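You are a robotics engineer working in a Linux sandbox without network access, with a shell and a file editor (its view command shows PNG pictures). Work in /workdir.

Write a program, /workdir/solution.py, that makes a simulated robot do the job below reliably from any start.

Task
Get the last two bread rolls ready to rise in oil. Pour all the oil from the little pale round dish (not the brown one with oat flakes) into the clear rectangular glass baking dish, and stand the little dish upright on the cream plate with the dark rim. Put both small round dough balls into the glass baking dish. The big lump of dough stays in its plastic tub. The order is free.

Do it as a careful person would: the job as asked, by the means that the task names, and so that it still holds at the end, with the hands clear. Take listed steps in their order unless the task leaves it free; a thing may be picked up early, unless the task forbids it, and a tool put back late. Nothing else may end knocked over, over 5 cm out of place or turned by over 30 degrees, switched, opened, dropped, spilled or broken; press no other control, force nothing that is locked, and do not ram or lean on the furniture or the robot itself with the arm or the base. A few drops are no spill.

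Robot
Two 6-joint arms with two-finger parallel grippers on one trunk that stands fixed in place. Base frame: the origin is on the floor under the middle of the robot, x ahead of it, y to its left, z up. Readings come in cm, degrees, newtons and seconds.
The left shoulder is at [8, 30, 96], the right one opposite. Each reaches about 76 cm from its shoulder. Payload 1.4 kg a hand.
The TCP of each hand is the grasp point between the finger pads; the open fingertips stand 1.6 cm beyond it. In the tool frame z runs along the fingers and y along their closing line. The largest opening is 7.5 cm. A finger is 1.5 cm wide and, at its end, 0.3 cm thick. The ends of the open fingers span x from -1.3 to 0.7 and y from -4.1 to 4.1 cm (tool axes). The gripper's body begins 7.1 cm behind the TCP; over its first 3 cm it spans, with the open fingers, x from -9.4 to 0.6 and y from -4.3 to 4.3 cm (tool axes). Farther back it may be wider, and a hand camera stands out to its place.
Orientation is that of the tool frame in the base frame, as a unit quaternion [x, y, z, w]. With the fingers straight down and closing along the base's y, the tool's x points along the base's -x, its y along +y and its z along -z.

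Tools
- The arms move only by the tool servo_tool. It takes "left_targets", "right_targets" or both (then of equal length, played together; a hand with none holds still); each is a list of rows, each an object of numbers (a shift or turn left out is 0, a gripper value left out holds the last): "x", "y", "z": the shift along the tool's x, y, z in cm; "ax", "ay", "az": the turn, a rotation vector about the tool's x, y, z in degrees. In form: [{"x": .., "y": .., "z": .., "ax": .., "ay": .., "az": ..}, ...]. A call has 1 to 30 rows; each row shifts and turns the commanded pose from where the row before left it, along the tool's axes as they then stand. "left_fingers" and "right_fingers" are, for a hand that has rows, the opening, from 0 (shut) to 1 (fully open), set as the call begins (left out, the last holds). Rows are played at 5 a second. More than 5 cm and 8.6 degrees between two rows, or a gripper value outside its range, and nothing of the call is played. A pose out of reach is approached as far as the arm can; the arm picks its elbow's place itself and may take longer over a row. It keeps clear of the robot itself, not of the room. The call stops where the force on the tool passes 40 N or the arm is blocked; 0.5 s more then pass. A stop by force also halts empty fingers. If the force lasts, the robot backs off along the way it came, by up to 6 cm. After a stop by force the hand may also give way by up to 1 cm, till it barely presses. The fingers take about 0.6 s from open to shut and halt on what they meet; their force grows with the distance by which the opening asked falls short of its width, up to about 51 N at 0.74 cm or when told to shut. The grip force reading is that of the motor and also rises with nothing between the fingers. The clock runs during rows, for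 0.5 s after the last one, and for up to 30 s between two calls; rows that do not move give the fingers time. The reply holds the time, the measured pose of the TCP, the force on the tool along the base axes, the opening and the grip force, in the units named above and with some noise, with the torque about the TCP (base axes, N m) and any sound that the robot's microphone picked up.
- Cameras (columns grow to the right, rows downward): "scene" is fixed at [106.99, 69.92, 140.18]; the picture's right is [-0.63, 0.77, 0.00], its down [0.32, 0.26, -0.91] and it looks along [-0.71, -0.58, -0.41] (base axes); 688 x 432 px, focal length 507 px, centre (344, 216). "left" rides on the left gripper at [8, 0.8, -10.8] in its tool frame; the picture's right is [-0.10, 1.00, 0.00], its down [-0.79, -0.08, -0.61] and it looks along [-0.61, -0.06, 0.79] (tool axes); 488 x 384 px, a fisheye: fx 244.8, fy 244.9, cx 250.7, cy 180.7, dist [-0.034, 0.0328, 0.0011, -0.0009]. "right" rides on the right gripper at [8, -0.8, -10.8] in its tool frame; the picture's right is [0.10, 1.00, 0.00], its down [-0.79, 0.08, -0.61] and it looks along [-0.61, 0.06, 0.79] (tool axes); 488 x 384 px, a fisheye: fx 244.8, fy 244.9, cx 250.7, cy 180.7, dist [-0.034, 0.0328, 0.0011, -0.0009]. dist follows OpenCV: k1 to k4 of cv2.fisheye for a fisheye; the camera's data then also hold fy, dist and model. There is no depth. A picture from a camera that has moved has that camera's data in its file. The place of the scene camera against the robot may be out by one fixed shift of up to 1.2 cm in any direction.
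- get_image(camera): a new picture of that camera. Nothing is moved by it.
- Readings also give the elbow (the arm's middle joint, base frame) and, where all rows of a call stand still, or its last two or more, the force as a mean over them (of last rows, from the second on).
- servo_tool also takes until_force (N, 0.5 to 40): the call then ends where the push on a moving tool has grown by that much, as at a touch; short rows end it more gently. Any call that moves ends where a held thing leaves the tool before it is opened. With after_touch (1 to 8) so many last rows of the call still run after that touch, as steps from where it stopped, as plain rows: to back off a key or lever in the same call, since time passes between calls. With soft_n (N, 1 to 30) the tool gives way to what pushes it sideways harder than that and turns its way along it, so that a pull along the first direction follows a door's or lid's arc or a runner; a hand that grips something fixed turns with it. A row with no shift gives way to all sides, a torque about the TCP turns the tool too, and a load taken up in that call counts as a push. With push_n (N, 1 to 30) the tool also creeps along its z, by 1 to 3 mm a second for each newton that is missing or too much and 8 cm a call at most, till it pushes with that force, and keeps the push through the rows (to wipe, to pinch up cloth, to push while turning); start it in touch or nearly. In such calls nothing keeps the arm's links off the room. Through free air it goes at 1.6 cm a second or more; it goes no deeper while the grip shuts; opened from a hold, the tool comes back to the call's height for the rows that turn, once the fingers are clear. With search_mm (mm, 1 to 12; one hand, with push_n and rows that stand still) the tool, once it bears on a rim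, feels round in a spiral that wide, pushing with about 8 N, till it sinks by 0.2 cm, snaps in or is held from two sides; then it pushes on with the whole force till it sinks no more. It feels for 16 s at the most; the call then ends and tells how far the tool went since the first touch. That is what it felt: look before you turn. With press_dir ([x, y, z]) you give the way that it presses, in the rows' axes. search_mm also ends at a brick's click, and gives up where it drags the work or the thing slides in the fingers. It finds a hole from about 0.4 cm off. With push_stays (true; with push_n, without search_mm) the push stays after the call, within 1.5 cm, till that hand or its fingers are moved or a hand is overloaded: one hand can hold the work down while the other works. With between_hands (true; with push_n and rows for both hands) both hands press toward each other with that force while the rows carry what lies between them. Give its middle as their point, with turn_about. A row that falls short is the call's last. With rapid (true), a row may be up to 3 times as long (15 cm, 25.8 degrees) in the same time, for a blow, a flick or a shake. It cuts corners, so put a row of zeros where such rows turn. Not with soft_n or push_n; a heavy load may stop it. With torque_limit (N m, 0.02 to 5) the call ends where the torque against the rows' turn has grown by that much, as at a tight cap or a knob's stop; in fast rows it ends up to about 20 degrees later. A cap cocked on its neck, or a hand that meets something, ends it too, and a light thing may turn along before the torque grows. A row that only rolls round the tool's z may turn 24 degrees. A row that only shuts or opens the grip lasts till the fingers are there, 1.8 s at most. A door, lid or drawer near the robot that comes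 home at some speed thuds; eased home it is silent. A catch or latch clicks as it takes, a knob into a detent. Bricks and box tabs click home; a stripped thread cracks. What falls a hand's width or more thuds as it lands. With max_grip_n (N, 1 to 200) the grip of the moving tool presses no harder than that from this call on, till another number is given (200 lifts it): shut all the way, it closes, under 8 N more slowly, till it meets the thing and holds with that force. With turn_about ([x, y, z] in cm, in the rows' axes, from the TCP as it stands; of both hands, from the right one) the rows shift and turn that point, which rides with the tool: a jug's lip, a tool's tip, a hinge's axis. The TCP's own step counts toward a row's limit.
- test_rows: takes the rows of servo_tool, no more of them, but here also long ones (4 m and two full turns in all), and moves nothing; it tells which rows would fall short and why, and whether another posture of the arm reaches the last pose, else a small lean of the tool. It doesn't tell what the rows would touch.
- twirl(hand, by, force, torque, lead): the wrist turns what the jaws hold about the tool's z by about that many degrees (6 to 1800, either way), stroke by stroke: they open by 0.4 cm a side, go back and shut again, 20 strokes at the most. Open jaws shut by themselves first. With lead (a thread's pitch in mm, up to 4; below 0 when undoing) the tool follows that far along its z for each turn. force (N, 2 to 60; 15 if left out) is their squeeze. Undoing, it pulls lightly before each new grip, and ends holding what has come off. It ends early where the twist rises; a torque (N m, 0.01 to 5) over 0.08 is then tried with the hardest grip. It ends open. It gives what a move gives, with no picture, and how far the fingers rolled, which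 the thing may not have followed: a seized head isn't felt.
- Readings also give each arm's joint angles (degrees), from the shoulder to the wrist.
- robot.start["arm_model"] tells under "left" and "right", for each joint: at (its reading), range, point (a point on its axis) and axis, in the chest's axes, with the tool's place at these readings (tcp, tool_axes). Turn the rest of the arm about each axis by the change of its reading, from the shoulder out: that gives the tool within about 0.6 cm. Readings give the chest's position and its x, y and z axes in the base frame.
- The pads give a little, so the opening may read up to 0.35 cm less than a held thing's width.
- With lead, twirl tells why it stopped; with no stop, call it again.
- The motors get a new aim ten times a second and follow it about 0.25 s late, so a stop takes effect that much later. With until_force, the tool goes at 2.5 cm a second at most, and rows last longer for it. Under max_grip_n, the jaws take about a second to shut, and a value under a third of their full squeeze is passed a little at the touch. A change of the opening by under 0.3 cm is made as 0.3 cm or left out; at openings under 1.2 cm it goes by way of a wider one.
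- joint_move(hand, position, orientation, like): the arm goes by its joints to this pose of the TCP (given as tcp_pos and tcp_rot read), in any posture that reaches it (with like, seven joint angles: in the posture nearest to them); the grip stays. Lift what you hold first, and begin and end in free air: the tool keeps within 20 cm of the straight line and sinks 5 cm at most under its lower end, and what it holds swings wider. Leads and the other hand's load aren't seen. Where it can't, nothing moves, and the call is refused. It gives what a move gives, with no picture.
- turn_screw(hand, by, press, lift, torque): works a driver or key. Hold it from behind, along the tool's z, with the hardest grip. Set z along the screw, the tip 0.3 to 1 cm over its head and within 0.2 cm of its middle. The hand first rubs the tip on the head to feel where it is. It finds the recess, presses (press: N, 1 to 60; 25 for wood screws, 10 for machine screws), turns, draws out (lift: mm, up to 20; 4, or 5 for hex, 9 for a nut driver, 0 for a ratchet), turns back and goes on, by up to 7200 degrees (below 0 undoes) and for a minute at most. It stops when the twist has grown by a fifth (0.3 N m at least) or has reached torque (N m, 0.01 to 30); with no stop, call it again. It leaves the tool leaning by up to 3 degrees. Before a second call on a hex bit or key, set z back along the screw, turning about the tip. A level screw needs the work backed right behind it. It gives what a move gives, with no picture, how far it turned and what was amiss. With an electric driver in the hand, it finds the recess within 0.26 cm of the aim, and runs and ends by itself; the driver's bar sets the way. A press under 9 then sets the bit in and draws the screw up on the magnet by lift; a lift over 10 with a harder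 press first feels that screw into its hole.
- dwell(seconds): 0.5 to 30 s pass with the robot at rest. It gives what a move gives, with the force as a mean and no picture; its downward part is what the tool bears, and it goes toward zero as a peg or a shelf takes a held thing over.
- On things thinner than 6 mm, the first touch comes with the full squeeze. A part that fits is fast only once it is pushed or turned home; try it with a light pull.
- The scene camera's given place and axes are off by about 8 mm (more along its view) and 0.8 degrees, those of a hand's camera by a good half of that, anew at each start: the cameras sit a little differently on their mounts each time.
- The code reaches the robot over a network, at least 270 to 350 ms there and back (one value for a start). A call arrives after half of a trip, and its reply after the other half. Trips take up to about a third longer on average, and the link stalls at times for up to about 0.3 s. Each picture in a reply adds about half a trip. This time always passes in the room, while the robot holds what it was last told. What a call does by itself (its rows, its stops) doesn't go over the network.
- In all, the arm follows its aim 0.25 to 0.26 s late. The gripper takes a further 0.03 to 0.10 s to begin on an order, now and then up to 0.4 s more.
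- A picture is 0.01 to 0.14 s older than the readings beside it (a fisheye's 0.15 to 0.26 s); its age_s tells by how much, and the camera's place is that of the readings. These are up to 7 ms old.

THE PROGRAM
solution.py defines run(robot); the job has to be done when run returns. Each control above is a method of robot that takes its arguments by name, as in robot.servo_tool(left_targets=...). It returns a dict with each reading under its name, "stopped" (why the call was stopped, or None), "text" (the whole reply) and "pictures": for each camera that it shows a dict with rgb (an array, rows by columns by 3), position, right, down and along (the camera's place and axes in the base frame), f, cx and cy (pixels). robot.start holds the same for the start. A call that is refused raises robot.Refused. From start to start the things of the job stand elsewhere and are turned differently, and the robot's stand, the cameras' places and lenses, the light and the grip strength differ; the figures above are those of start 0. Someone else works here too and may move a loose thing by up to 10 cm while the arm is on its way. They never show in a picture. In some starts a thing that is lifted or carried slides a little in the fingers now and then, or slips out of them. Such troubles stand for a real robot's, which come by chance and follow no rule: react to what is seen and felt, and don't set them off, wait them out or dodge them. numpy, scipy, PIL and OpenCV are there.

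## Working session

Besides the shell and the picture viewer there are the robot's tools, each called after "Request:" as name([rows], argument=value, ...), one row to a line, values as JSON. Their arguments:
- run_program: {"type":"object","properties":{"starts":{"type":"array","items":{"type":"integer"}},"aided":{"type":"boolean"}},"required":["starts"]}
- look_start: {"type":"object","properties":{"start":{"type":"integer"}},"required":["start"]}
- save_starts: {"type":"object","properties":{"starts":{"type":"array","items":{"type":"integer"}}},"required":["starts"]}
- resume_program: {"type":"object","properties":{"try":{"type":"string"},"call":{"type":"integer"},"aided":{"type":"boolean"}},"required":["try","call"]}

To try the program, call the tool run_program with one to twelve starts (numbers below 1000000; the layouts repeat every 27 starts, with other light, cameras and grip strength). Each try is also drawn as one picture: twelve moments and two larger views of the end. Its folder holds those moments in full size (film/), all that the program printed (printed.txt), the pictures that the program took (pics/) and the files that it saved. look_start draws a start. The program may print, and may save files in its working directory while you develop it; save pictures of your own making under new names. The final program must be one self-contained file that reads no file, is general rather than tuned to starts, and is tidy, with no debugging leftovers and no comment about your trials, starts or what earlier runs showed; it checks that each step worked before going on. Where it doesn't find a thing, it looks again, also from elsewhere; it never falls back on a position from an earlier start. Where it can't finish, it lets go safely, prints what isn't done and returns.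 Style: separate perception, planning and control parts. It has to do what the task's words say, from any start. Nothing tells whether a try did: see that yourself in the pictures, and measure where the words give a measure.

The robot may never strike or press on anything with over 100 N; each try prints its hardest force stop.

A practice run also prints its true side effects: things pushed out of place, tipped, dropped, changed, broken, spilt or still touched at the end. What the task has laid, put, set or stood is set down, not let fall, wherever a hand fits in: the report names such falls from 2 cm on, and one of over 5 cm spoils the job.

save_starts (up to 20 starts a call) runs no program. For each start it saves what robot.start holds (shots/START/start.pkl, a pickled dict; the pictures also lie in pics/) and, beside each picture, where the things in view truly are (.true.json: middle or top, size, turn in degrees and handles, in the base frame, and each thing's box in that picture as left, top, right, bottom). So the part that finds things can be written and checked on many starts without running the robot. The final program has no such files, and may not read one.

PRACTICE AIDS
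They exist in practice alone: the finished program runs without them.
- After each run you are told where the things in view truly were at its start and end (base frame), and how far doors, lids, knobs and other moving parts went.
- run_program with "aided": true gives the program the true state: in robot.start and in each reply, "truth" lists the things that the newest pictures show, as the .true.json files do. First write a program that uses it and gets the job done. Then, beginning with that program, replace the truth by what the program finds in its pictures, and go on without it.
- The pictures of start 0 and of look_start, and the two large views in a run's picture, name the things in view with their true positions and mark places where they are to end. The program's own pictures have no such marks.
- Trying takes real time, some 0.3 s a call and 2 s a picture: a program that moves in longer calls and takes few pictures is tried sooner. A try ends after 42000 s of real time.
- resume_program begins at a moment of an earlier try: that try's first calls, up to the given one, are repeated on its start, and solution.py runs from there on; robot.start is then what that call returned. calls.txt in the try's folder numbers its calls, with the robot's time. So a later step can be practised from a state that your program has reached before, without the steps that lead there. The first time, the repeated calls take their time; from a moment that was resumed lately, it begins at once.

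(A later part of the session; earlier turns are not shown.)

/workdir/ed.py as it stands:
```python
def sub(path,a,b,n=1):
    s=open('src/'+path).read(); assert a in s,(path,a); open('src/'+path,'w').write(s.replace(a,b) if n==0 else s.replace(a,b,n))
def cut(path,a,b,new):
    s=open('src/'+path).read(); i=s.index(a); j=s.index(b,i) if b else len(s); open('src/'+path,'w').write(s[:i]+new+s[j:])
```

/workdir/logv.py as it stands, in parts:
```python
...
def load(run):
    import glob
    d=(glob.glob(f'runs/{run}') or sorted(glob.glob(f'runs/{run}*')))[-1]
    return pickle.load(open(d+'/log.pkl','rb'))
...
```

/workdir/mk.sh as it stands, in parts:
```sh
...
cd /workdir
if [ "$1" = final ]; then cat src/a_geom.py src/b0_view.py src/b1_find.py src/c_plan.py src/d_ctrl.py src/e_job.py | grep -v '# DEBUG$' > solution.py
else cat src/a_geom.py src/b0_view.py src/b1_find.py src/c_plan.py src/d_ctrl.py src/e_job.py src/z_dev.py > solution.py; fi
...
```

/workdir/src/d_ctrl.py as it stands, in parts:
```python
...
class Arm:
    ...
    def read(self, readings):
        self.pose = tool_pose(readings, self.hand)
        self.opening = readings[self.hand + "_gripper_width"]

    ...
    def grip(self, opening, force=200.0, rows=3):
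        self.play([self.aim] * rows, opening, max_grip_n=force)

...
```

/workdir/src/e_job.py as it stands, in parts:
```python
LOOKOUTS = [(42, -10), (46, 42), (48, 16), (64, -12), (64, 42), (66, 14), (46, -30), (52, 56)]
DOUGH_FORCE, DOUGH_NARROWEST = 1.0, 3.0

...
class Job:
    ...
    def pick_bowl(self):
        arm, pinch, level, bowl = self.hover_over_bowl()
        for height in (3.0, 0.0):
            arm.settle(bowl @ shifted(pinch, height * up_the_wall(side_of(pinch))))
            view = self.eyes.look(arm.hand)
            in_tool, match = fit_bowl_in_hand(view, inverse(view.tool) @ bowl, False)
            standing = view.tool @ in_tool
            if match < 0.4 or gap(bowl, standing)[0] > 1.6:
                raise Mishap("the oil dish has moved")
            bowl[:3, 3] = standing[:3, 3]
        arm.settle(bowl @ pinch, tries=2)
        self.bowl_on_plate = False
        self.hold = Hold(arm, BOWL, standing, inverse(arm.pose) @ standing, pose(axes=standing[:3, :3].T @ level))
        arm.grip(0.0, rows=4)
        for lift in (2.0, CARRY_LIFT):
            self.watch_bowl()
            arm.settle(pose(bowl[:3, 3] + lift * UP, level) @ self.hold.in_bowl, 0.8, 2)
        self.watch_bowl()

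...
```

```bash
cd /workdir && ls runs | tail -50; cat mkexp.sh; cat exp3.py; cat op2.py; ls runs/018_start61; grep -n "" runs/018_start61/dbg.txt | sed -n 20,60p | cut -c1-230
```

```text
003_start17
004_start4
005_start4
006_start4
007_start0
007_start10
007_start14
007_start17
007_start19
007_start2
007_start22
007_start3
008_start3
009_start3
010_start3
011_start22
012_start0
012_start22
013_start0
013_start17
013_start22
013_start3
014_start11
014_start17
014_start22
014_start3
014_start5
014_start8
015_start25
015_start31
015_start37
015_start44
015_start45
015_start5
016_start44
017_start44
018_start54
018_start55
018_start56
018_start60
018_start61
018_start63
018_start66
018_start68
018_start70
018_start73
018_start74
018_start77
#!/bin/bash
cd /workdir; cat src/a_geom.py src/b0_view.py src/b1_find.py src/c_plan.py src/d_ctrl.py > solution.py; echo "STOP,FORCE=$1,$2" >> solution.py; cat exp3.py >> solution.py


np.set_printoptions(precision=2, suppress=True, linewidth=200)
def note(*a): pass
def run(robot):
    A=Arm(robot,'left'); out=[]
    def force(n):
        F=[]
        for _ in range(3):
            r=robot.dwell(seconds=0.5); F.append(r['left_grasp_force'])
        A.read(r); out.append('%s t%.1f w%.2f F%.1f'%(n,r['time_s'],r['left_gripper_width'],np.mean(F)))
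    def look():
        o=robot.get_image(camera='left'); p=A.pose[:3,3]; R=A.pose[:3,:3]
        t=min([t for t in o['truth'] if t['name']=='dough ball'],key=lambda t:np.linalg.norm(t['centre']-p))
        out[-1]+='   ball in tool %s top %.1f'%((t['centre']-p)@R,t['top_z']-t['centre'][2])
    def safe(f,*a,**k):
        try: f(*a,**k)
        except Mishap as m: out.append('  ! '+str(m)[:60])
    P=A.pose; force('start'); look()
    A.grip(STOP,FORCE); force('grip'); look()
    up=shifted(P,3*UP)
    safe(A.move,up,speed=3); force('lift'); look()
    for amp in(0.8,1.6,2.4):
        safe(A.play,[shifted(up,amp*UP*(k%2)) for k in range(1,13)]); force('shake %.1f'%amp); look()
    safe(A.move,shifted(P,0.3*UP),speed=3); A.grip(6.5); safe(A.move,shifted(P,7*UP)); force('left'); look()
    print('\n'.join(out))
import sys,glob,pickle,numpy as np
for d in sorted(glob.glob(f'runs/{sys.argv[1]}*')):
    try: L=pickle.load(open(d+'/log.pkl','rb'))
    except FileNotFoundError: continue
    on=None; s=''; last=None
    for i,(n,k,o) in enumerate(L):
        if n=='servo_tool':
            for h in('left','right'):
                if k.get(h+'_fingers')==0: on=h; last=None; s+=' | %s F%.0f'%(h[0],o[h+'_grasp_force']); t0=o['time_s']
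                elif k.get(h+'_fingers') is not None and on==h: on=None
        if on and n in('servo_tool','dwell'):
            w=o[on+'_gripper_width']
            if last is None or abs(w-last)>0.025: s+=' %s@%d+%.0fs:%.2f'%(k['tag'].split('.')[-2 if k['tag'].endswith(('travel','settle')) else -1][:5] if last is not None else '',i,o['time_s']-t0,w); last=w
    print(d[5:],s)
calls.txt
dbg.txt
film
film.png
log.pkl
pics
printed.txt
solution.py
20:detect glass dish scene [('0.74*', [52.4, 15.3, -0.0]), ('0.74', [52.4, 15.3, -0.0]), ('0.74', [52.3, 15.3, -0.1])]
21:detect plate scene [('0.89*', [61.9, -9.8, 0.0]), ('0.89', [61.9, -9.8, 0.0]), ('0.29c', [49.5, -20.4, 0.0])]
22:PIC #12 scene _run_code.do_oil.take_stock dough [48.0, 35.9, 91.5]|dough [60.9, 36.1, 91.5]|glass [52.5, 14.8, 92.7]|oil d [40.5, -10.7, 91.5]|side  [62.0, -10.0, 90.9]
23:detect dough ball scene [('0.76*', [61.1, 36.6, 0.0]), ('0.56c', [38.9, -11.2, 0.0]), ('0.56c', [37.3, -9.4, 0.0]), ('0.53', [61.4, 8.2, 0.0])]
24:ratings {'l-1/45': 10.7, 'l-1/52': 13.2, 'l+1/45': 14.3, 'l+1/52': 13.4, 'r-1/45': 15.2, 'r-1/52': 13.4, 'r+1/45': 15.1, 'r+1/52': 13.3}
25:  right t=29.3 aim [ 40.83 -15.62  98.6 ] lag [-0.08  0.02  0.25] [-0.5 -0.1  0.3] open 2.65 F [1.2, 1.1, 2.1] 
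26:PIC #14 right do_oil.pick_bowl.hover_over_bowl dough [48.0, 35.9, 91.5]|dough [60.9, 36.1, 91.5]|glass [52.5, 14.8, 92.7]|oil d [40.5, -10.7, 91.5]|side  [62.0, -10.0, 90.9]
27:detect oil dish hand [('0.83*', [40.4, -10.9, 0.0]), ('0.83', [40.4, -10.9, 0.0]), ('0.60', [43.0, -9.0, 0.0])] [ 0.25 -3.94] [ 40.37 -10.54  93.15]
28:PIC #15 scene pick_bowl.hover_over_bowl.anchor dough [48.0, 35.9, 91.5]|dough [60.9, 36.1, 91.5]|glass [52.5, 14.8, 92.7]|oil d [40.5, -10.7, 91.5]|side  [62.0, -10.0, 90.9]
29:detect oil dish scene [('0.88*', [39.7, -10.7, 0.0]), ('0.88', [39.7, -10.7, 0.0])]
30:scene error [ 0.04  0.24 -0.02 -0.47  0.05 -0.08]
31:PIC #16 scene pick_bowl.hover_over_bowl.glance dough [48.0, 35.9, 91.5]|dough [60.9, 36.1, 91.5]|glass [52.5, 14.8, 92.7]|oil d [40.5, -10.7, 91.5]|side  [62.0, -10.0, 90.9]
32:detect glass dish scene [('0.74*', [52.7, 15.0, -0.0]), ('0.74', [52.7, 15.0, 0.0]), ('0.74', [52.7, 15.0, -0.0])]
33:detect plate scene [('0.90*', [62.2, -10.0, 0.0]), ('0.90', [62.2, -10.0, 0.0]), ('0.90', [62.2, -10.0, 0.0])]
34:  right t=34.2 aim [ 41.1  -15.4   95.26] lag [ 0.03 -0.01  0.41] [-0.1 -0.5  0.4] open 2.65 F [-0.5, 0.4, 2.1] 
35:PIC #18 right _run_code.do_oil.pick_bowl dough [48.0, 35.9, 91.5]|dough [60.9, 36.1, 91.5]|glass [52.5, 14.8, 92.7]|oil d [40.5, -10.7, 91.5]|side  [62.0, -10.0, 90.9]
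36:bowl in hand 0.78 [-0.03 -0.18 -0.25 -0.77  1.83]
37:  right t=36.9 aim [ 40.71 -14.77  92.36] lag [ 0.14 -0.02  0.43] [ 0.3 -0.8  0.2] open 2.65 F [0.3, -0.8, 2.5] 
38:PIC #20 right _run_code.do_oil.pick_bowl dough [48.0, 35.9, 91.5]|dough [60.9, 36.1, 91.5]|glass [52.5, 14.8, 92.7]|oil d [40.5, -10.7, 91.5]|side  [62.0, -10.0, 90.9]
39:bowl in hand 0.62 [ 0.03 -0.03  0.05 -0.56  1.93]
40:  right t=39.6 aim [ 40.71 -14.77  92.36] lag [ 0.13 -0.06  0.39] [ 0.2 -0.7  0.2] open 0.65 F [-0.5, -0.2, 1.6] 
41:PIC #22 right do_oil.pick_bowl.watch_bowl dough [48.0, 35.9, 91.5]|dough [60.9, 36.1, 91.5]|glass [52.5, 14.8, 92.7]|oil d [40.4, -10.7, 91.6] tilt 3|side  [62.0, -10.0, 90.9]
42:bowl in hand 0.49 [-0.05  0.13  0.75  0.24  4.23]
43:depth 1.14
44:  right t=42.2 aim [ 40.13 -15.14  94.76] lag [-0.22 -0.05 -0.73] [-0.7  1.4  0.2] open 0.65 F [3.4, 1.6, -1.6] 
45:  right t=43.7 aim [ 40.49 -15.14  95.88] lag [-0.5  -0.18 -0.96] [-1.   2.1  0.3] open 0.65 F [4.6, 2.0, -0.5] 
46:PIC #25 right do_oil.pick_bowl.watch_bowl dough [48.0, 35.9, 91.5]|dough [60.9, 36.1, 91.5]|glass [52.5, 14.8, 92.7]|oil d [39.5, -11.1, 93.8] tilt 5|side  [62.0, -10.0, 90.9]
47:bowl in hand 0.68 [-0.01 -0.14 -0.34 -0.05 -3.76]
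48:depth 1.31
49:  right t=47.6 aim [ 41.03 -14.76 102.28] lag [-0.49 -0.15 -1.  ] [-0.7  1.2 -0.2] open 0.65 F [-2.5, -0.9, -3.9] 
50:PIC #27 right do_oil.pick_bowl.watch_bowl dough [48.0, 35.9, 91.5]|dough [60.9, 36.1, 91.5]|glass [52.5, 14.8, 92.7]|oil d [40.0, -10.8, 100.1] tilt 4|side  [62.0, -10.0, 90.9]
51:bowl in hand 0.69 [ 0.19  0.   -0.54  2.57 -1.47]
52:depth 1.37
53:PIC #28 scene do_oil.pour.glance dough [48.0, 35.9, 91.5]|dough [60.9, 36.1, 91.5]|glass [52.5, 14.8, 92.7]|oil d [40.0, -10.8, 100.1] tilt 4|side  [62.0, -10.0, 90.9]
54:detect glass dish scene [('0.74*', [52.6, 15.0, 0.0]), ('0.74', [52.6, 15.0, 0.0]), ('0.74', [52.6, 15.0, 0.0])]
55:detect plate scene [('0.90*', [62.2, -10.1, 0.0]), ('0.90', [62.2, -10.1, 0.0]), ('0.24c', [61.9, -6.1, 0.0])]
56:pour [ 49.6   15.02  15.94  45.94 110.  ] 9.175276457447401
57:  right t=52.9 aim [ 52.86   7.68 101.29] lag [ -6.05 -11.52   0.62] [ 2.3 -1.6 -0.7] open 0.00 F [0.7, -0.4, 0.1] stopped in row 11 (right hand): the held thing left the tool; the commanded pose is now the measured one
58:MISHAP stopped in row 11 (right hand): the held thing left the tool; the commanded pose is now the measured one
59:  wait open 0.00
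60:PIC #31 right _run_code.recover.watch_bowl dough [48.0, 35.9, 91.5]|dough [60.9, 36.1, 91.5]|glass [52.5, 14.8, 92.7]|oil d [46.5, -6.3, 91.5]|side  [62.0, -10.0, 90.9]
```

```bash
cd /workdir && cp -r src old/src4 && python - <<'E'
from ed import *
sub('e_job.py','arm.grip(0.0, rows=4)','arm.grip(0.0, PINCH_FORCE, rows=4)')
sub('e_job.py','DOUGH_FORCE, DOUGH_NARROWEST = 1.0, 3.0','PINCH_FORCE, DOUGH_FORCE, DOUGH_NARROWEST = 200.0, 1.0, 3.0')
E
cat mk.sh; python op2.py 018; python op2.py 015; python op2.py 014; grep -n "oil" runs/018_start61/printed.txt | head; python - <<'E'
import pickle
L=pickle.load(open('/workdir/runs/018_start61/log.pkl','rb'))
print(L[29][2]['text'])
print([t for t in L[27][2]['truth'] if t['name']=='oil dish'])
E
```

```text
#!/bin/bash
cd /workdir
if [ "$1" = final ]; then cat src/a_geom.py src/b0_view.py src/b1_find.py src/c_plan.py src/d_ctrl.py src/e_job.py | grep -v '# DEBUG$' > solution.py
else cat src/a_geom.py src/b0_view.py src/b1_find.py src/c_plan.py src/d_ctrl.py src/e_job.py src/z_dev.py > solution.py; fi
python -c "import solution" && wc -l solution.py
018_start54  | l F51 @25+0s:0.90 pour@36+23s:0.86
018_start55  | l F53 @26+0s:0.91 pick_@28+2s:0.88
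018_start56  | l F57 @22+0s:0.83
018_start60  | l F59 @25+0s:0.87 pick_@27+2s:0.84
018_start61  | r F55 @21+0s:0.65 pour@29+13s:0.00 | r F55 @52+0s:0.65 pour@60+14s:0.61 pour@67+39s:0.17
018_start63  | l F52 @22+0s:0.91 pick_@25+4s:0.21 pick_@27+8s:0.00 | l F52 @51+0s:0.91 pick_@56+8s:0.39
018_start66  | r F58 @24+0s:1.05 pick_@27+4s:1.00 pour@36+24s:0.97
018_start68  | l F57 @23+0s:0.87
018_start70  | l F51 @26+0s:0.90 pick_@28+3s:0.83 pour@37+26s:0.80 pour@38+32s:0.67 touch@51+58s:0.64
018_start73  | r F55 @23+0s:0.87 pour@37+26s:0.84
018_start74  | l F58 @27+0s:1.05 pour@35+17s:1.02 pour@36+19s:0.99
018_start77  | l F52 @23+0s:0.86 pick_@28+8s:0.82 pour@31+13s:0.00 | l F52 @58+0s:0.97 pick_@64+9s:0.94
015_start25  | l F55 @23+0s:0.88 stand@41+43s:0.66 touch@53+59s:0.63 touch@57+65s:0.42
015_start31  | r F57 @24+0s:0.84 pick_@29+8s:0.78 pour@41+30s:0.75 pour@45+45s:0.60
015_start37  | r F51 @23+0s:0.88
015_start44  | r F61 @24+0s:0.91 pick_@29+8s:0.88
015_start45  | r F60 @24+0s:0.92 pour@32+14s:0.89
015_start5  | l F57 @24+0s:0.90
014_start11  | l F55 @22+0s:0.34 | l F55 @62+0s:0.66 stand@88+56s:0.63 touch@97+69s:0.40
014_start17  | r F60 @23+0s:0.84
014_start22  | l F58 @24+0s:0.88 pour@33+18s:0.84
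014_start3  | l F58 @27+0s:0.34
014_start5  | l F57 @23+0s:0.65 pour@34+25s:0.62 pour@38+41s:0.25
014_start8  | l F54 @22+0s:0.70 touch@34+20s:0.67 | l F54 @61+0s:0.42
2:the oil dish is not in the fingers; looking again
time_s: 52.9
left_tcp_pos: [28.04, 45.98, 111.95]
left_tcp_rot: [-0.041, 0.976, 0.037, 0.213]
left_wrist_force: [0.6, -1.1, 0.3]
left_moment: [0.0, -0.01, 0.03]
left_gripper_width: 7.51
left_grasp_force: 0.0
left_joint angles: [-37.6, -4.5, 0.0, 76.2, 85.4, 79.6, -30.7]
left_elbow: [6.0, 30.01, 122.29]
right_tcp_pos: [46.81, -3.84, 101.91]
right_tcp_rot: [-0.07, 0.905, 0.184, 0.377]
right_wrist_force: [0.7, -0.4, 0.1]
right_moment: [0.01, 0.04, -0.02]
right_gripper_width: 0.0
right_grasp_force: 37.6
right_joint angles: [30.8, 12.3, 0.0, 94.2, 23.9, 90.2, 21.8]
right_elbow: [12.5, -26.09, 121.8]
right joints allow a turn about the tool's z of: [90.0, -140.0]
chest position: [0.01, -0.02, 96.0]
chest axes: [[1.0, 0.0, 0.0], [0.0, 1.0, 0.0], [0.0, 0.0, 1.0]]
stopped in row 11 (right hand): the held thing left the tool; the commanded pose is now the measured one
[{'name': 'oil dish', 'centre': [40.0, -10.8, 100.1], 'size': [8.5, 8.3, 3.0], 'yaw': 42.0, 'tilt': 4, 'foot_top_z': [98.3, 102.0]}]
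```

```bash
cd /workdir && cat > mkoil.sh <<'E'
#!/bin/bash
# dev build, oil only, with overrides
cd /workdir; ./mk.sh >/dev/null; printf '%s\n' "$@" "Job.do_balls = lambda self: None" >> solution.py; python -c "import solution"
E
chmod +x mkoil.sh; ./mkoil.sh "PINCH_FORCE=15.0"; tail -3 solution.py
```

```text
        _pk.dump(robot.log, open('log.pkl', 'wb')); open('dbg.txt', 'w').write('\n'.join(_notes) + '\n')
PINCH_FORCE=15.0
Job.do_balls = lambda self: None
```

Request:
run_program(starts=[61,63,77], aided=true)

```text
start 61: the program ran to its end; ended at 114 s after 54 calls; force stops 0; side effects: none; picture: runs/019_start61/film.png
truly, at the start (base frame, cm): oil dish middle [40.5, -10.7, 91.5], turned 40.0 degrees; glass baking dish middle [52.5, 14.8, 92.7], turned 178.0 degrees; side plate middle [62.0, -10.0, 90.9], turned -90.0 degrees; dough ball middle [60.9, 36.1, 91.5]; glass dish top [52.5, 14.8, 90.5], turned 178.0 degrees; dough ball middle [48.0, 35.9, 91.5]; right bench cupboard drawer middle [60.0, -35.0, 77.9], slid to 0.0 (shut 0.0, open 47.5); middle bench cupboard drawer middle [60.0, 25.0, 77.9], slid to 0.0 (shut 0.0, open 47.5)
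truly, at the end (base frame, cm): oil dish middle [62.5, -9.7, 91.9], turned 25.0 degrees; glass baking dish middle [52.5, 14.8, 92.7], turned 178.0 degrees; side plate middle [62.0, -10.0, 90.9], turned -90.0 degrees; dough ball middle [60.9, 36.1, 91.5]; glass dish top [52.5, 14.8, 90.5], turned 178.0 degrees; dough ball middle [48.0, 35.9, 91.5]
truly, parts that move: right bench cupboard drawer slides from 0 (shut) to 475 (open) mm: 0 at the start, 0 to 0 on the way, 0 at the end; middle bench cupboard drawer slides from 0 (shut) to 475 (open) mm: 0 at the start, 0 to 0 on the way, 0 at the end
Not done: only 0 of the 2 dough balls are seen in the glass dish

start 63: the program ran to its end; ended at 134 s after 58 calls; force stops 0; side effects: none; picture: runs/019_start63/film.png
truly, at the start (base frame, cm): oil dish middle [41.2, -5.2, 91.5], turned -102.0 degrees; glass baking dish middle [50.0, 23.8, 92.7], turned 179.0 degrees; side plate middle [57.0, 0.0, 90.9], turned -90.0 degrees; dough ball middle [55.9, 46.1, 91.5]; glass dish top [50.0, 23.8, 90.5], turned 179.0 degrees; dough ball middle [43.0, 45.9, 91.5]; middle bench cupboard drawer middle [55.0, 35.0, 77.9], slid to 0.0 (shut 0.0, open 47.5)
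truly, at the end (base frame, cm): oil dish middle [57.7, -0.1, 91.9], turned -59.0 degrees; glass baking dish middle [50.0, 23.8, 92.7], turned 179.0 degrees; side plate middle [57.0, 0.0, 90.9], turned -90.0 degrees; dough ball middle [55.9, 46.1, 91.5]; glass dish top [50.0, 23.8, 90.5], turned 179.0 degrees; dough ball middle [43.0, 45.9, 91.5]; middle bench cupboard drawer middle [55.0, 35.0, 77.9], slid to 0.0 (shut 0.0, open 47.5)
truly, parts that move: middle bench cupboard drawer slides from 0 (shut) to 475 (open) mm: 0 at the start, 0 to 0 on the way, 0 at the end; right bench cupboard drawer slides from 0 (shut) to 475 (open) mm: 0 at the start, 0 to 0 on the way, 0 at the end
Not done: only 0 of the 2 dough balls are seen in the glass dish

start 77: the program ran to its end; ended at 155 s after 68 calls; force stops 0; side effects: none; picture: runs/019_start77/film.png
truly, at the start (base frame, cm): oil dish middle [45.2, -2.5, 91.5], turned 5.0 degrees; glass baking dish middle [54.9, 24.7, 92.7], turned 2.0 degrees; side plate middle [62.0, 0.0, 90.9], turned -90.0 degrees; dough ball middle [60.9, 46.1, 91.5]; glass dish top [54.9, 24.7, 90.5], turned 2.0 degrees; dough ball middle [48.0, 45.9, 91.5]; right bench cupboard drawer middle [60.0, -25.0, 77.9], slid to 0.0 (shut 0.0, open 47.5)
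truly, at the end (base frame, cm): oil dish middle [61.7, 0.2, 91.9], turned 30.0 degrees; glass baking dish middle [54.9, 24.7, 92.7], turned 2.0 degrees; side plate middle [62.0, 0.0, 90.9], turned -90.0 degrees; dough ball middle [60.9, 46.1, 91.5]; glass dish top [54.9, 24.7, 90.5], turned 2.0 degrees; dough ball middle [48.0, 45.9, 91.5]
truly, parts that move: right bench cupboard drawer slides from 0 (shut) to 475 (open) mm: 0 at the start, 0 to 0 on the way, 0 at the end; middle bench cupboard drawer slides from 0 (shut) to 475 (open) mm: 0 at the start, 0 to 0 on the way, 0 at the end
Not done: only 0 of the 2 dough balls are seen in the glass dish
```

```bash
cd /workdir && cat > op3.py <<'E'
import sys,glob,pickle,numpy as np
from scipy.spatial.transform import Rotation as R
np.set_printoptions(precision=2,suppress=True)
for d in sorted(glob.glob(f'runs/{sys.argv[1]}*')):
    try: L=pickle.load(open(d+'/log.pkl','rb'))
    except FileNotFoundError: continue
    on=None; print(d); P=None
    for i,(n,k,o) in enumerate(L):
        if n=='servo_tool':
            for h in('left','right'):
                if k.get(h+'_fingers')==0: on=h; t0=o['time_s']
                elif k.get(h+'_fingers') is not None and on==h: on=None
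        if on and n in('servo_tool','dwell'):
            w=o[on+'_gripper_width']; P=np.array(o[on+'_tcp_pos']); Q=R.from_quat(o[on+'_tcp_rot']).as_matrix(); F=o[on+'_grasp_force']; t=o['time_s']-t0; fresh=True
        if on and n=='get_image' and P is not None and fresh:
            b=[t for t in o.get('truth') or [] if t['name']=='oil dish']
            if b: print('  #%d %s +%.0fs w %.2f F %.0f bowl in tool %s tilt %s z %.1f'%(i,k['tag'][:22],t,w,F,(b[0]['centre']-P)@Q,b[0].get('tilt'),b[0]['centre'][2])); fresh=False
E
python op2.py 019; python op3.py 019; grep -h depth runs/019_start61/dbg.txt | tr '\n' ' '; echo;  grep -h depth runs/019_start63/dbg.txt | tr '\n' ' '; echo; grep -h depth runs/019_start77/dbg.txt | tr '\n' ' '
```

```text
019_start61  | r F36 @22+0s:0.78 pour@30+15s:0.68 pour@33+23s:0.65
019_start63  | l F17 @24+0s:1.07 pick_@27+4s:1.04 pour@36+31s:1.01
019_start77  | l F15 @23+0s:0.94 pour@31+16s:0.74 pour@34+21s:0.70 stand@44+50s:0.23
runs/019_start61
  #23 pick_bowl.watch_bowl +0s w 0.78 F 36 bowl in tool [1.03 3.55 1.96] tilt 2 z 91.6
  #26 pick_bowl.watch_bowl +4s w 0.78 F 34 bowl in tool [1.43 3.46 1.94] tilt 6 z 93.3
  #28 pick_bowl.watch_bowl +8s w 0.78 F 35 bowl in tool [1.51 3.64 2.  ] tilt 6 z 99.7
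  #31 pour.watch_bowl +15s w 0.68 F 30 bowl in tool [1.55 3.78 2.1 ] tilt 1 z 99.3
  #36 pour.watch_bowl +33s w 0.65 F 29 bowl in tool [1.15 3.58 1.2 ] tilt 106 z 103.2
  #38 stand_bowl_on_plate.wa +39s w 0.65 F 28 bowl in tool [1.77 4.03 2.15] tilt 2 z 97.8
  #41 stand_bowl_on_plate.gl +44s w 0.65 F 28 bowl in tool [1.71 3.9  1.79] tilt 2 z 100.1
  #43 do_oil.stand_bowl_on_p +48s w 0.65 F 28 bowl in tool [1.85 3.84 1.9 ] tilt 2 z 95.8
runs/019_start63
  #25 pick_bowl.watch_bowl +0s w 1.07 F 17 bowl in tool [ 1.06 -3.14  1.97] tilt 0 z 91.5
  #28 pick_bowl.watch_bowl +4s w 1.04 F 16 bowl in tool [ 1.2  -3.19  2.02] tilt 2 z 93.1
  #30 pick_bowl.watch_bowl +8s w 1.04 F 18 bowl in tool [ 1.18 -3.19  2.  ] tilt 1 z 99.5
  #33 pour.watch_bowl +16s w 1.04 F 16 bowl in tool [ 1.19 -3.64  1.87] tilt 2 z 99.2
  #38 pour.watch_bowl +35s w 1.01 F 15 bowl in tool [ 0.71 -3.81  2.31] tilt 110 z 101.5
  #40 stand_bowl_on_plate.wa +41s w 1.01 F 15 bowl in tool [ 1.23 -3.58  1.95] tilt 1 z 98.9
  #43 stand_bowl_on_plate.gl +46s w 1.01 F 15 bowl in tool [ 1.17 -3.09  2.17] tilt 1 z 99.8
  #45 do_oil.stand_bowl_on_p +50s w 1.01 F 15 bowl in tool [ 1.16 -3.14  2.18] tilt 0 z 95.2
runs/019_start77
  #24 pick_bowl.watch_bowl +0s w 0.94 F 15 bowl in tool [ 1.22 -3.41  1.39] tilt 1 z 91.6
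  #27 pick_bowl.watch_bowl +4s w 0.94 F 14 bowl in tool [ 1.57 -3.42  1.48] tilt 4 z 92.8
  #29 pick_bowl.watch_bowl +8s w 0.94 F 13 bowl in tool [ 1.66 -3.55  1.58] tilt 1 z 99.8
  #32 pour.watch_bowl +16s w 0.74 F 35 bowl in tool [ 1.41 -3.58  1.78] tilt 4 z 99.1
  #35 pour.watch_bowl +21s w 0.70 F 35 bowl in tool [ 1.45 -3.65  1.82] tilt 1 z 98.7
  #40 pour.watch_bowl +39s w 0.70 F 34 bowl in tool [ 1.33 -3.8   2.12] tilt 109 z 101.4
  #42 stand_bowl_on_plate.wa +44s w 0.70 F 34 bowl in tool [ 1.41 -3.67  1.77] tilt 1 z 98.9
  #45 stand_bowl_on_plate.gl +50s w 0.23 F 10 bowl in tool [ 2.1  -3.3   2.56] tilt 3 z 99.0
  #47 do_oil.stand_bowl_on_p +53s w 0.23 F 10 bowl in tool [ 2.45 -3.25  2.99] tilt 4 z 92.7
  #50 stand_bowl_on_plate.gl +57s w 0.23 F 10 bowl in tool [ 2.34 -3.19  2.79] tilt 3 z 98.2
  #52 do_oil.stand_bowl_on_p +60s w 0.23 F 9 bowl in tool [ 2.4  -3.18  2.91] tilt 3 z 94.2
depth 1.42 depth 1.41 depth 1.54 depth 1.42 depth 1.45 depth 1.47 depth 1.42 
depth 1.91 depth 1.94 depth 1.92 depth 1.87 depth 1.91 depth 1.99 depth 1.91 
depth 1.88 depth 1.83 depth 1.76 depth 1.49 depth 1.51 depth 1.46 depth 1.51 depth 0.25 depth 0.33 
```

```bash
cd /workdir && cat > op4.py <<'E'
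import sys,glob,pickle,re,numpy as np
from scipy.spatial.transform import Rotation as R
rows=[]
for d in sorted(glob.glob('runs/01[2-9]*'))+sorted(glob.glob('runs/0[2-9]*')):
    try: L=pickle.load(open(d+'/log.pkl','rb')); dbg=open(d+'/dbg.txt').read()
    except FileNotFoundError: continue
    for i,(n,k,o) in enumerate(L):
        if n=='servo_tool':
            for h in('left','right'):
                if k.get(h+'_fingers')==0 and i+1<len(L) and L[i+1][0]=='get_image':
                    b=[t for t in L[i+1][2].get('truth') or [] if t['name']=='oil dish']
                    if not b: continue
                    b=b[0]; P=np.array(o[h+'_tcp_pos']); v=P-b['centre']
                    az=(np.degrees(np.arctan2(v[1],v[0]))-b['yaw'])%360
                    m=re.findall(r'depth (-?[\d.]+)',dbg.split('PIC #%d '%(i+1))[1])[:3]
                    later=[L[j][2][h+'_gripper_width'] for j in range(i,i+8) if j<len(L) and L[j][0]=='servo_tool']
                    rows.append((az,d[5:],h[0],o[h+'_gripper_width'],o[h+'_grasp_force'],m,b.get('tilt'),later[-1]))
for r in sorted(rows): print('az %3.0f %s %s w %.2f F %.0f depth %s tilt %s later %.2f'%r)
E
python op4.py
```

```text
az  24 014_start3 l w 0.34 F 58 depth ['1.09', '0.89', '1.05'] tilt 2 later 0.34
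az  35 015_start31 r w 0.84 F 57 depth ['1.70', '1.71', '1.56'] tilt 1 later 0.78
az  36 013_start22 l w 0.77 F 58 depth [] tilt 5 later 0.77
az  41 014_start22 l w 0.88 F 58 depth ['1.86', '1.80', '1.82'] tilt 1 later 0.88
az  45 015_start25 l w 0.88 F 55 depth ['1.71', '1.66', '1.63'] tilt 0 later 0.88
az  50 012_start22 l w 0.35 F 58 depth [] tilt 3 later 0.35
az  56 018_start68 l w 0.87 F 57 depth ['1.69', '1.72', '1.71'] tilt 1 later 0.87
az  66 019_start77 l w 0.94 F 15 depth ['1.88', '1.83', '1.76'] tilt 1 later 0.94
az  70 018_start55 l w 0.91 F 53 depth ['1.95', '1.85', '1.79'] tilt 2 later 0.88
az  73 018_start77 l w 0.86 F 52 depth ['1.70', '1.67', '1.71'] tilt 1 later 0.82
az  84 015_start44 r w 0.91 F 61 depth ['1.74', '1.71', '1.69'] tilt 5 later 0.88
az  90 015_start5 l w 0.90 F 57 depth ['1.84', '1.78', '1.82'] tilt 1 later 0.90
az 101 014_start11 l w 0.34 F 55 depth ['2.00', '0.47', '0.57'] tilt 3 later 0.34
az 106 014_start11 l w 0.66 F 55 depth ['1.41', '1.36', '1.21'] tilt 5 later 0.66
az 106 014_start5 l w 0.65 F 57 depth ['1.37', '1.35', '1.40'] tilt 5 later 0.65
az 107 018_start73 r w 0.87 F 55 depth ['1.75', '1.71', '1.91'] tilt 2 later 0.85
az 129 018_start74 l w 1.05 F 58 depth ['2.15', '2.20', '2.18'] tilt 1 later 1.05
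az 163 015_start45 r w 0.92 F 60 depth ['1.83', '1.79', '1.81'] tilt 3 later 0.90
az 175 015_start37 r w 0.88 F 51 depth ['1.59', '1.67', '1.68'] tilt 1 later 0.88
az 181 018_start63 l w 0.91 F 52 depth ['1.75', '0.35', '1.52'] tilt 1 later 0.00
az 183 019_start63 l w 1.07 F 17 depth ['1.91', '1.94', '1.92'] tilt 0 later 1.04
az 188 018_start77 l w 0.97 F 52 depth ['2.11', '2.06', '2.08'] tilt 2 later 0.94
az 201 018_start54 l w 0.90 F 51 depth ['1.76', '1.86', '1.83'] tilt 2 later 0.90
az 205 012_start0 l w 0.86 F 51 depth [] tilt 2 later 0.86
az 206 013_start0 l w 0.74 F 51 depth [] tilt 4 later 0.74
az 218 018_start63 l w 0.91 F 52 depth ['1.77', '1.67', '1.03'] tilt 3 later 0.39
az 218 013_start17 r w 0.77 F 60 depth [] tilt 3 later 0.77
az 218 014_start17 r w 0.84 F 60 depth ['1.73', '1.75', '1.78'] tilt 1 later 0.84
az 232 019_start61 r w 0.78 F 36 depth ['1.42', '1.41', '1.54'] tilt 2 later 0.78
az 233 018_start61 r w 0.65 F 55 depth ['1.14', '1.31', '1.37'] tilt 3 later 0.65
az 235 018_start66 r w 1.05 F 58 depth ['2.06', '2.06', '2.08'] tilt 2 later 1.00
az 236 018_start61 r w 0.65 F 55 depth ['1.38', '1.40', '1.34'] tilt 3 later 0.65
az 248 018_start56 l w 0.83 F 57 depth ['1.66', '1.63', '1.57'] tilt 1 later 0.83
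az 249 018_start60 l w 0.87 F 59 depth ['1.69', '1.59', '1.71'] tilt 1 later 0.84
az 258 014_start8 l w 0.70 F 54 depth ['1.32', '1.41', '1.41'] tilt 6 later 0.70
az 259 014_start8 l w 0.42 F 54 depth ['2.13', '1.11', '1.06'] tilt 2 later 0.42
az 338 018_start70 l w 0.90 F 51 depth ['1.73', '1.60', '1.58'] tilt 0 later 0.83
```

```bash
cd /workdir && ./mkoil.sh "PINCH_FORCE=7.0" "PINCH_DEPTH=2.0" "BOWL_SLOPE=14.0"; tail -3 solution.py
```

```text
PINCH_DEPTH=2.0
BOWL_SLOPE=14.0
Job.do_balls = lambda self: None
```

Request:
run_program(starts=[61,63,77,25,31,70], aided=true)

```text
start 61: the program ran to its end; ended at 188 s after 92 calls; force stops 0; side effects: none; picture: runs/020_start61/film.png
truly, at the start (base frame, cm): oil dish middle [40.5, -10.7, 91.5], turned 40.0 degrees; glass baking dish middle [52.5, 14.8, 92.7], turned 178.0 degrees; side plate middle [62.0, -10.0, 90.9], turned -90.0 degrees; dough ball middle [60.9, 36.1, 91.5]; glass dish top [52.5, 14.8, 90.5], turned 178.0 degrees; dough ball middle [48.0, 35.9, 91.5]; right bench cupboard drawer middle [60.0, -35.0, 77.9], slid to 0.0 (shut 0.0, open 47.5); middle bench cupboard drawer middle [60.0, 25.0, 77.9], slid to 0.0 (shut 0.0, open 47.5)
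truly, at the end (base frame, cm): oil dish middle [62.1, -10.1, 91.9], turned -12.0 degrees; glass baking dish middle [52.5, 14.8, 92.7], turned 178.0 degrees; side plate middle [62.0, -10.0, 90.9], turned -90.0 degrees; dough ball middle [60.9, 36.1, 91.5]; glass dish top [52.5, 14.8, 90.5], turned 178.0 degrees; dough ball middle [48.0, 35.9, 91.5]
truly, parts that move: right bench cupboard drawer slides from 0 (shut) to 475 (open) mm: 0 at the start, 0 to 0 on the way, 0 at the end; middle bench cupboard drawer slides from 0 (shut) to 475 (open) mm: 0 at the start, 0 to 0 on the way, 0 at the end
stopped in row 13 (right hand): the held thing left the tool; the commanded pose is now the measured one; looking again
the oil dish is not in the fingers; looking again
Not done: only 0 of the 2 dough balls are seen in the glass dish

start 63: the program ran to its end; ended at 183 s after 82 calls; force stops 0; side effects: none; picture: runs/020_start63/film.png
truly, at the start (base frame, cm): oil dish middle [41.2, -5.2, 91.5], turned -102.0 degrees; glass baking dish middle [50.0, 23.8, 92.7], turned 179.0 degrees; side plate middle [57.0, 0.0, 90.9], turned -90.0 degrees; dough ball middle [55.9, 46.1, 91.5]; glass dish top [50.0, 23.8, 90.5], turned 179.0 degrees; dough ball middle [43.0, 45.9, 91.5]; middle bench cupboard drawer middle [55.0, 35.0, 77.9], slid to 0.0 (shut 0.0, open 47.5)
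truly, at the end (base frame, cm): oil dish middle [57.3, -0.1, 91.9], turned -44.0 degrees; glass baking dish middle [50.0, 23.8, 92.7], turned 179.0 degrees; side plate middle [57.0, 0.0, 90.9], turned -90.0 degrees; dough ball middle [55.9, 46.1, 91.5]; glass dish top [50.0, 23.8, 90.5], turned 179.0 degrees; dough ball middle [43.0, 45.9, 91.5]; middle bench cupboard drawer middle [55.0, 35.0, 77.9], slid to 0.0 (shut 0.0, open 47.5)
truly, parts that move: middle bench cupboard drawer slides from 0 (shut) to 475 (open) mm: 0 at the start, 0 to 0 on the way, 0 at the end; right bench cupboard drawer slides from 0 (shut) to 475 (open) mm: 0 at the start, 0 to 0 on the way, 0 at the end
the oil dish has moved; looking again
Not done: only 0 of the 2 dough balls are seen in the glass dish

start 77: the program ran to its end; ended at 156 s after 72 calls; force stops 0; side effects: none; picture: runs/020_start77/film.png
truly, at the start (base frame, cm): oil dish middle [45.2, -2.5, 91.5], turned 5.0 degrees; glass baking dish middle [54.9, 24.7, 92.7], turned 2.0 degrees; side plate middle [62.0, 0.0, 90.9], turned -90.0 degrees; dough ball middle [60.9, 46.1, 91.5]; glass dish top [54.9, 24.7, 90.5], turned 2.0 degrees; dough ball middle [48.0, 45.9, 91.5]; right bench cupboard drawer middle [60.0, -25.0, 77.9], slid to 0.0 (shut 0.0, open 47.5)
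truly, at the end (base frame, cm): oil dish middle [61.8, 0.0, 91.9], turned 34.0 degrees; glass baking dish middle [54.9, 24.7, 92.7], turned 2.0 degrees; side plate middle [62.0, 0.0, 90.9], turned -90.0 degrees; dough ball middle [60.9, 46.1, 91.5]; glass dish top [54.9, 24.7, 90.5], turned 2.0 degrees; dough ball middle [48.0, 45.9, 91.5]
truly, parts that move: right bench cupboard drawer slides from 0 (shut) to 475 (open) mm: 0 at the start, 0 to 0 on the way, 0 at the end; middle bench cupboard drawer slides from 0 (shut) to 475 (open) mm: 0 at the start, 0 to 0 on the way, 0 at the end
Not done: only 0 of the 2 dough balls are seen in the glass dish

start 25: the program ran to its end; ended at 308 s after 153 calls; force stops 0; side effects: none; picture: runs/020_start25/film.png
truly, at the start (base frame, cm): oil dish middle [45.1, 0.7, 91.5], turned 170.0 degrees; glass baking dish middle [56.0, 20.0, 92.7], turned 0.0 degrees; side plate middle [62.0, -5.0, 90.9], turned -90.0 degrees; dough ball middle [60.9, 41.1, 91.5]; glass dish top [56.0, 20.0, 90.5], turned 0.0 degrees; dough ball middle [48.0, 40.9, 91.5]; right bench cupboard drawer middle [60.0, -30.0, 77.9], slid to 0.0 (shut 0.0, open 47.5); middle bench cupboard drawer middle [60.0, 30.0, 77.9], slid to 0.0 (shut 0.0, open 47.5)
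truly, at the end (base frame, cm): oil dish middle [47.9, 17.6, 92.0], turned 171.0 degrees; glass baking dish middle [56.0, 20.0, 92.7], turned 0.0 degrees; side plate middle [62.0, -5.0, 90.9], turned -90.0 degrees; dough ball middle [60.9, 41.1, 91.5]; glass dish top [56.0, 20.0, 90.5], turned 0.0 degrees; dough ball middle [48.0, 40.9, 91.5]
truly, parts that move: right bench cupboard drawer slides from 0 (shut) to 475 (open) mm: 0 at the start, 0 to 0 on the way, 0 at the end; middle bench cupboard drawer slides from 0 (shut) to 475 (open) mm: 0 at the start, 0 to 0 on the way, 0 at the end
stopped in row 20 (left hand): the held thing left the tool; the commanded pose is now the measured one; looking again
the oil dish is not in the fingers; looking again
the oil dish has moved; looking again
the oil dish has moved; looking again
the oil dish has moved; looking again
the oil dish has moved; looking again
the oil dish has moved; looking again
the oil dish has moved; looking again
Not done: the oil dish does not stand on the plate
Not done: only 0 of the 2 dough balls are seen in the glass dish

start 31: the program ran to its end; ended at 200 s after 88 calls; force stops 0; side effects: oil dish tipped; spilled 25 ml or g; something was spilt; picture: runs/020_start31/film.png
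truly, at the start (base frame, cm): oil dish middle [39.4, -14.9, 91.5], turned -123.0 degrees; glass baking dish middle [52.6, 15.8, 92.7], turned 2.0 degrees; side plate middle [62.0, -10.0, 90.9], turned -90.0 degrees; dough ball middle [60.9, 36.1, 91.5]; glass dish top [52.6, 15.8, 90.5], turned 2.0 degrees; dough ball middle [48.0, 35.9, 91.5]; right bench cupboard drawer middle [60.0, -35.0, 77.9], slid to 0.0 (shut 0.0, open 47.5); middle bench cupboard drawer middle [60.0, 25.0, 77.9], slid to 0.0 (shut 0.0, open 47.5)
truly, at the end (base frame, cm): oil dish middle [49.7, 0.2, 94.0], turned 110.0 degrees; glass baking dish middle [52.6, 15.8, 92.7], turned 2.0 degrees; side plate middle [62.0, -10.0, 90.9], turned -90.0 degrees; dough ball middle [60.9, 36.1, 91.5]; glass dish top [52.6, 15.8, 90.5], turned 2.0 degrees; dough ball middle [48.0, 35.9, 91.5]
truly, parts that move: right bench cupboard drawer slides from 0 (shut) to 475 (open) mm: 0 at the start, 0 to 0 on the way, 0 at the end; middle bench cupboard drawer slides from 0 (shut) to 475 (open) mm: 0 at the start, 0 to 0 on the way, 0 at the end; kitchen scale tare button slides from 0 (shut) to 2 (open) mm: -0 at the start, -0 to -0 on the way, -0 at the end
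stopped in row 23 (right hand): the held thing left the tool; the commanded pose is now the measured one; looking again
the oil dish is not in the fingers; looking again
no oil dish was found; looking again
no oil dish was found; looking again
Not done: the oil is not poured into the glass dish
Not done: the oil dish does not stand on the plate
Not done: only 0 of the 2 dough balls are seen in the glass dish

start 70: the program ran to its end; ended at 143 s after 62 calls; force stops 0; side effects: none; picture: runs/020_start70/film.png
truly, at the start (base frame, cm): oil dish middle [46.0, -1.0, 91.5], turned 97.0 degrees; glass baking dish middle [52.7, 29.3, 92.7], turned -180.0 degrees; side plate middle [62.0, 0.0, 90.9], turned -90.0 degrees; dough ball middle [60.9, 46.1, 91.5]; glass dish top [52.7, 29.3, 90.5], turned -180.0 degrees; dough ball middle [48.0, 45.9, 91.5]; right bench cupboard drawer middle [60.0, -25.0, 77.9], slid to 0.0 (shut 0.0, open 47.5)
truly, at the end (base frame, cm): oil dish middle [61.5, 0.1, 91.9], turned 125.0 degrees; glass baking dish middle [52.7, 29.3, 92.7], turned -180.0 degrees; side plate middle [62.0, 0.0, 90.9], turned -90.0 degrees; dough ball middle [60.9, 46.1, 91.5]; glass dish top [52.7, 29.3, 90.5], turned -180.0 degrees; dough ball middle [48.0, 45.9, 91.5]
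truly, parts that move: right bench cupboard drawer slides from 0 (shut) to 475 (open) mm: 0 at the start, 0 to 0 on the way, 0 at the end; middle bench cupboard drawer slides from 0 (shut) to 475 (open) mm: 0 at the start, 0 to 0 on the way, 0 at the end
Not done: only 0 of the 2 dough balls are seen in the glass dish
```

```bash
cd /workdir; python op2.py 020; python op3.py 020 | cut -c1-100; for d in runs/020*; do echo $d $(grep -h "^depth" $d/dbg.txt | cut -c7-); done
```

```text
020_start25  | l F20 @23+0s:1.08 pick_@25+3s:1.01 pour@39+40s:0.00
020_start31  | r F4 @22+0s:1.11 pick_@24+3s:1.02 pick_@27+8s:1.62 pour@30+16s:0.00
020_start61  | r F6 @21+0s:0.99 pick_@23+3s:0.95 pour@36+38s:0.00 | l F6 @62+0s:1.16 pick_@65+4s:1.12 pick_@67+8s:1.05
020_start63  | l F6 @43+0s:1.17 pick_@45+3s:0.99 pour@51+17s:0.96 pour@57+29s:0.91
020_start70  | l F20 @27+0s:1.06 pour@38+26s:1.02
020_start77  | l F20 @23+0s:1.05 pour@34+21s:1.01 pour@37+23s:1.05 stand@50+56s:0.94
runs/020_start25
  #24 pick_bowl.watch_bowl +0s w 1.08 F 20 bowl in tool [0.97 3.69 1.85] tilt 1 z 91.5
  #27 pick_bowl.watch_bowl +5s w 1.01 F 6 bowl in tool [1.38 3.63 2.03] tilt 7 z 92.3
  #30 pick_bowl.watch_bowl +10s w 1.01 F 6 bowl in tool [1.28 3.75 2.11] tilt 1 z 100.5
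  #33 pour.watch_bowl +16s w 1.01 F 6 bowl in tool [1.26 3.51 2.02] tilt 2 z 98.9
  #38 pour.watch_bowl +34s w 1.01 F 6 bowl in tool [1.27 3.81 1.97] tilt 110 z 102.5
  #41 recover.watch_bowl +41s w 0.00 F 41 bowl in tool [6.42 1.53 7.24] tilt 0 z 92.0
  #43 do_oil.search +46s w 0.00 F 41 bowl in tool [ -8.1  -30.71  23.9 ] tilt 0 z 92.0
  #45 search.look_down_on +53s w 0.00 F 42 bowl in tool [ -8.04 -30.81  23.86] tilt 0 z 92.0
runs/020_start31
  #23 pick_bowl.watch_bowl +0s w 1.11 F 4 bowl in tool [0.79 3.54 1.03] tilt 0 z 91.5
  #26 pick_bowl.watch_bowl +4s w 1.02 F 22 bowl in tool [1.03 3.62 1.04] tilt 2 z 93.4
  #28 pick_bowl.watch_bowl +8s w 1.62 F 9 bowl in tool [2.79 1.22 3.36] tilt 52 z 96.5
  #32 recover.watch_bowl +17s w 0.00 F 32 bowl in tool [ 7.4  -8.09  0.  ] tilt 135 z 94.0
  #35 do_oil.search +25s w 0.00 F 32 bowl in tool [-9.52 48.87 21.18] tilt 135 z 94.0
runs/020_start61
  #22 pick_bowl.watch_bowl +0s w 0.99 F 6 bowl in tool [0.98 3.46 1.89] tilt 1 z 91.5
  #25 pick_bowl.watch_bowl +4s w 0.95 F 4 bowl in tool [1.54 3.31 2.09] tilt 7 z 92.7
  #27 pick_bowl.watch_bowl +8s w 0.95 F 5 bowl in tool [1.65 3.39 2.09] tilt 6 z 99.9
  #30 pour.watch_bowl +15s w 0.95 F 4 bowl in tool [1.72 3.5  2.21] tilt 1 z 99.2
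  #35 pour.watch_bowl +34s w 0.95 F 4 bowl in tool [1.39 3.55 0.83] tilt 106 z 104.5
  #38 recover.watch_bowl +40s w 0.00 F 42 bowl in tool [9.16 2.05 8.34] tilt 0 z 92.0
  #41 do_oil.search +48s w 0.00 F 42 bowl in tool [-13.03  59.96  24.65] tilt 0 z 92.0
  #63 pick_bowl.watch_bowl +0s w 1.16 F 6 bowl in tool [ 1.54 -2.77  1.76] tilt 0 z 92.0
  #66 pick_bowl.watch_bowl +4s w 1.12 F 4 bowl in tool [ 2.   -2.67  2.09] tilt 8 z 92.8
  #69 pick_bowl.watch_bowl +10s w 1.05 F 22 bowl in tool [ 2.05 -2.8   2.16] tilt 3 z 100.6
  #73 stand_bowl_on_plate.gl +16s w 1.05 F 23 bowl in tool [ 3.44 -0.53  3.11] tilt 4 z 97.3
  #75 do_oil.stand_bowl_on_p +19s w 1.05 F 22 bowl in tool [ 1.27 -3.47  1.66] tilt 3 z 94.0
runs/020_start63
  #44 pick_bowl.watch_bowl +0s w 1.17 F 6 bowl in tool [ 1.34 -3.02  1.31] tilt 0 z 91.5
  #47 pick_bowl.watch_bowl +4s w 0.99 F 17 bowl in tool [ 1.66 -2.97  1.76] tilt 7 z 91.8
  #49 pick_bowl.watch_bowl +9s w 0.99 F 17 bowl in tool [ 1.78 -3.16  1.76] tilt 1 z 99.0
  #52 pour.watch_bowl +17s w 0.96 F 7 bowl in tool [ 1.65 -3.43  2.  ] tilt 4 z 98.6
  #55 pour.watch_bowl +20s w 0.96 F 8 bowl in tool [ 1.58 -3.41  1.94] tilt 4 z 98.9
  #60 pour.watch_bowl +39s w 0.91 F 4 bowl in tool [ 1.2  -3.7   2.53] tilt 113 z 102.6
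  #62 stand_bowl_on_plate.wa +45s w 0.91 F 5 bowl in tool [ 1.55 -3.4   2.17] tilt 3 z 98.5
  #65 stand_bowl_on_plate.gl +50s w 0.91 F 5 bowl in tool [ 1.43 -3.05  2.37] tilt 2 z 99.3
  #67 do_oil.stand_bowl_on_p +53s w 0.91 F 5 bowl in tool [ 1.44 -3.04  2.46] tilt 4 z 93.7
runs/020_start70
  #28 pick_bowl.watch_bowl +0s w 1.06 F 20 bowl in tool [ 0.66 -3.86  1.37] tilt 0 z 91.5
  #31 pick_bowl.watch_bowl +4s w 1.06 F 20 bowl in tool [ 0.78 -3.78  1.5 ] tilt 3 z 92.3
  #33 pick_bowl.watch_bowl +8s w 1.06 F 20 bowl in tool [ 0.76 -3.86  1.54] tilt 1 z 99.4
  #36 pour.watch_bowl +17s w 1.06 F 20 bowl in tool [ 0.85 -3.39  1.15] tilt 2 z 98.9
  #41 pour.watch_bowl +36s w 1.02 F 20 bowl in tool [ 1.66 -3.1   0.02] tilt 112 z 102.4
  #43 stand_bowl_on_plate.wa +41s w 1.02 F 20 bowl in tool [ 0.89 -3.39  1.26] tilt 3 z 98.6
  #46 stand_bowl_on_plate.gl +48s w 1.02 F 20 bowl in tool [ 0.79 -3.96  1.24] tilt 1 z 99.7
  #48 do_oil.stand_bowl_on_p +51s w 1.02 F 20 bowl in tool [ 0.91 -3.94  1.3 ] tilt 2 z 93.8
runs/020_start77
  #24 pick_bowl.watch_bowl +0s w 1.05 F 20 bowl in tool [ 0.92 -3.43  1.31] tilt 0 z 91.5
  #27 pick_bowl.watch_bowl +4s w 1.05 F 19 bowl in tool [ 0.97 -3.39  1.4 ] tilt 2 z 93.0
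  #29 pick_bowl.watch_bowl +8s w 1.05 F 20 bowl in tool [ 0.96 -3.4   1.36] tilt 1 z 99.9
  #32 pour.watch_bowl +16s w 1.05 F 18 bowl in tool [ 0.99 -3.58  1.44] tilt 3 z 99.3
  #35 pour.watch_bowl +21s w 1.01 F 16 bowl in tool [ 0.92 -3.28  1.6 ] tilt 3 z 99.1
  #38 pour.watch_bowl +23s w 1.05 F 6 bowl in tool [ 1.48 -3.39  1.67] tilt 5 z 98.9
  #41 pour.watch_bowl +26s w 1.05 F 6 bowl in tool [ 1.45 -3.3   1.65] tilt 1 z 99.3
  #46 pour.watch_bowl +45s w 1.05 F 6 bowl in tool [ 1.54 -3.35  1.91] tilt 111 z 102.9
  #48 stand_bowl_on_plate.wa +50s w 1.05 F 6 bowl in tool [ 1.44 -3.35  1.71] tilt 1 z 98.7
  #51 stand_bowl_on_plate.gl +56s w 0.94 F 3 bowl in tool [ 1.37 -3.19  2.08] tilt 3 z 99.8
  #53 do_oil.stand_bowl_on_p +59s w 0.94 F 4 bowl in tool [ 1.4  -3.22  2.17] tilt 2 z 94.0
  #56 stand_bowl_on_plate.gl +62s w 0.94 F 4 bowl in tool [ 1.58 -3.43  2.06] tilt 0 z 98.7
  #58 do_oil.stand_bowl_on_p +65s w 0.94 F 3 bowl in tool [ 1.46 -3.26  2.07] tilt 1 z 94.8
runs/020_start25 2.00 1.93 1.89 2.00 1.90 1.58
runs/020_start31 2.16 2.09 1.30 1.64
runs/020_start61 1.83 1.61 1.83 1.83 1.83 -0.37 2.19 2.04 2.07 2.08 2.20
runs/020_start63 2.02 1.92 1.86 1.89 1.88 1.75 1.79 1.78
runs/020_start70 2.17 2.17 2.17 2.15 2.09 2.17 2.14
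runs/020_start77 2.14 2.10 2.10 2.16 2.11 2.08 2.07 2.10 2.07 1.69 1.72
```

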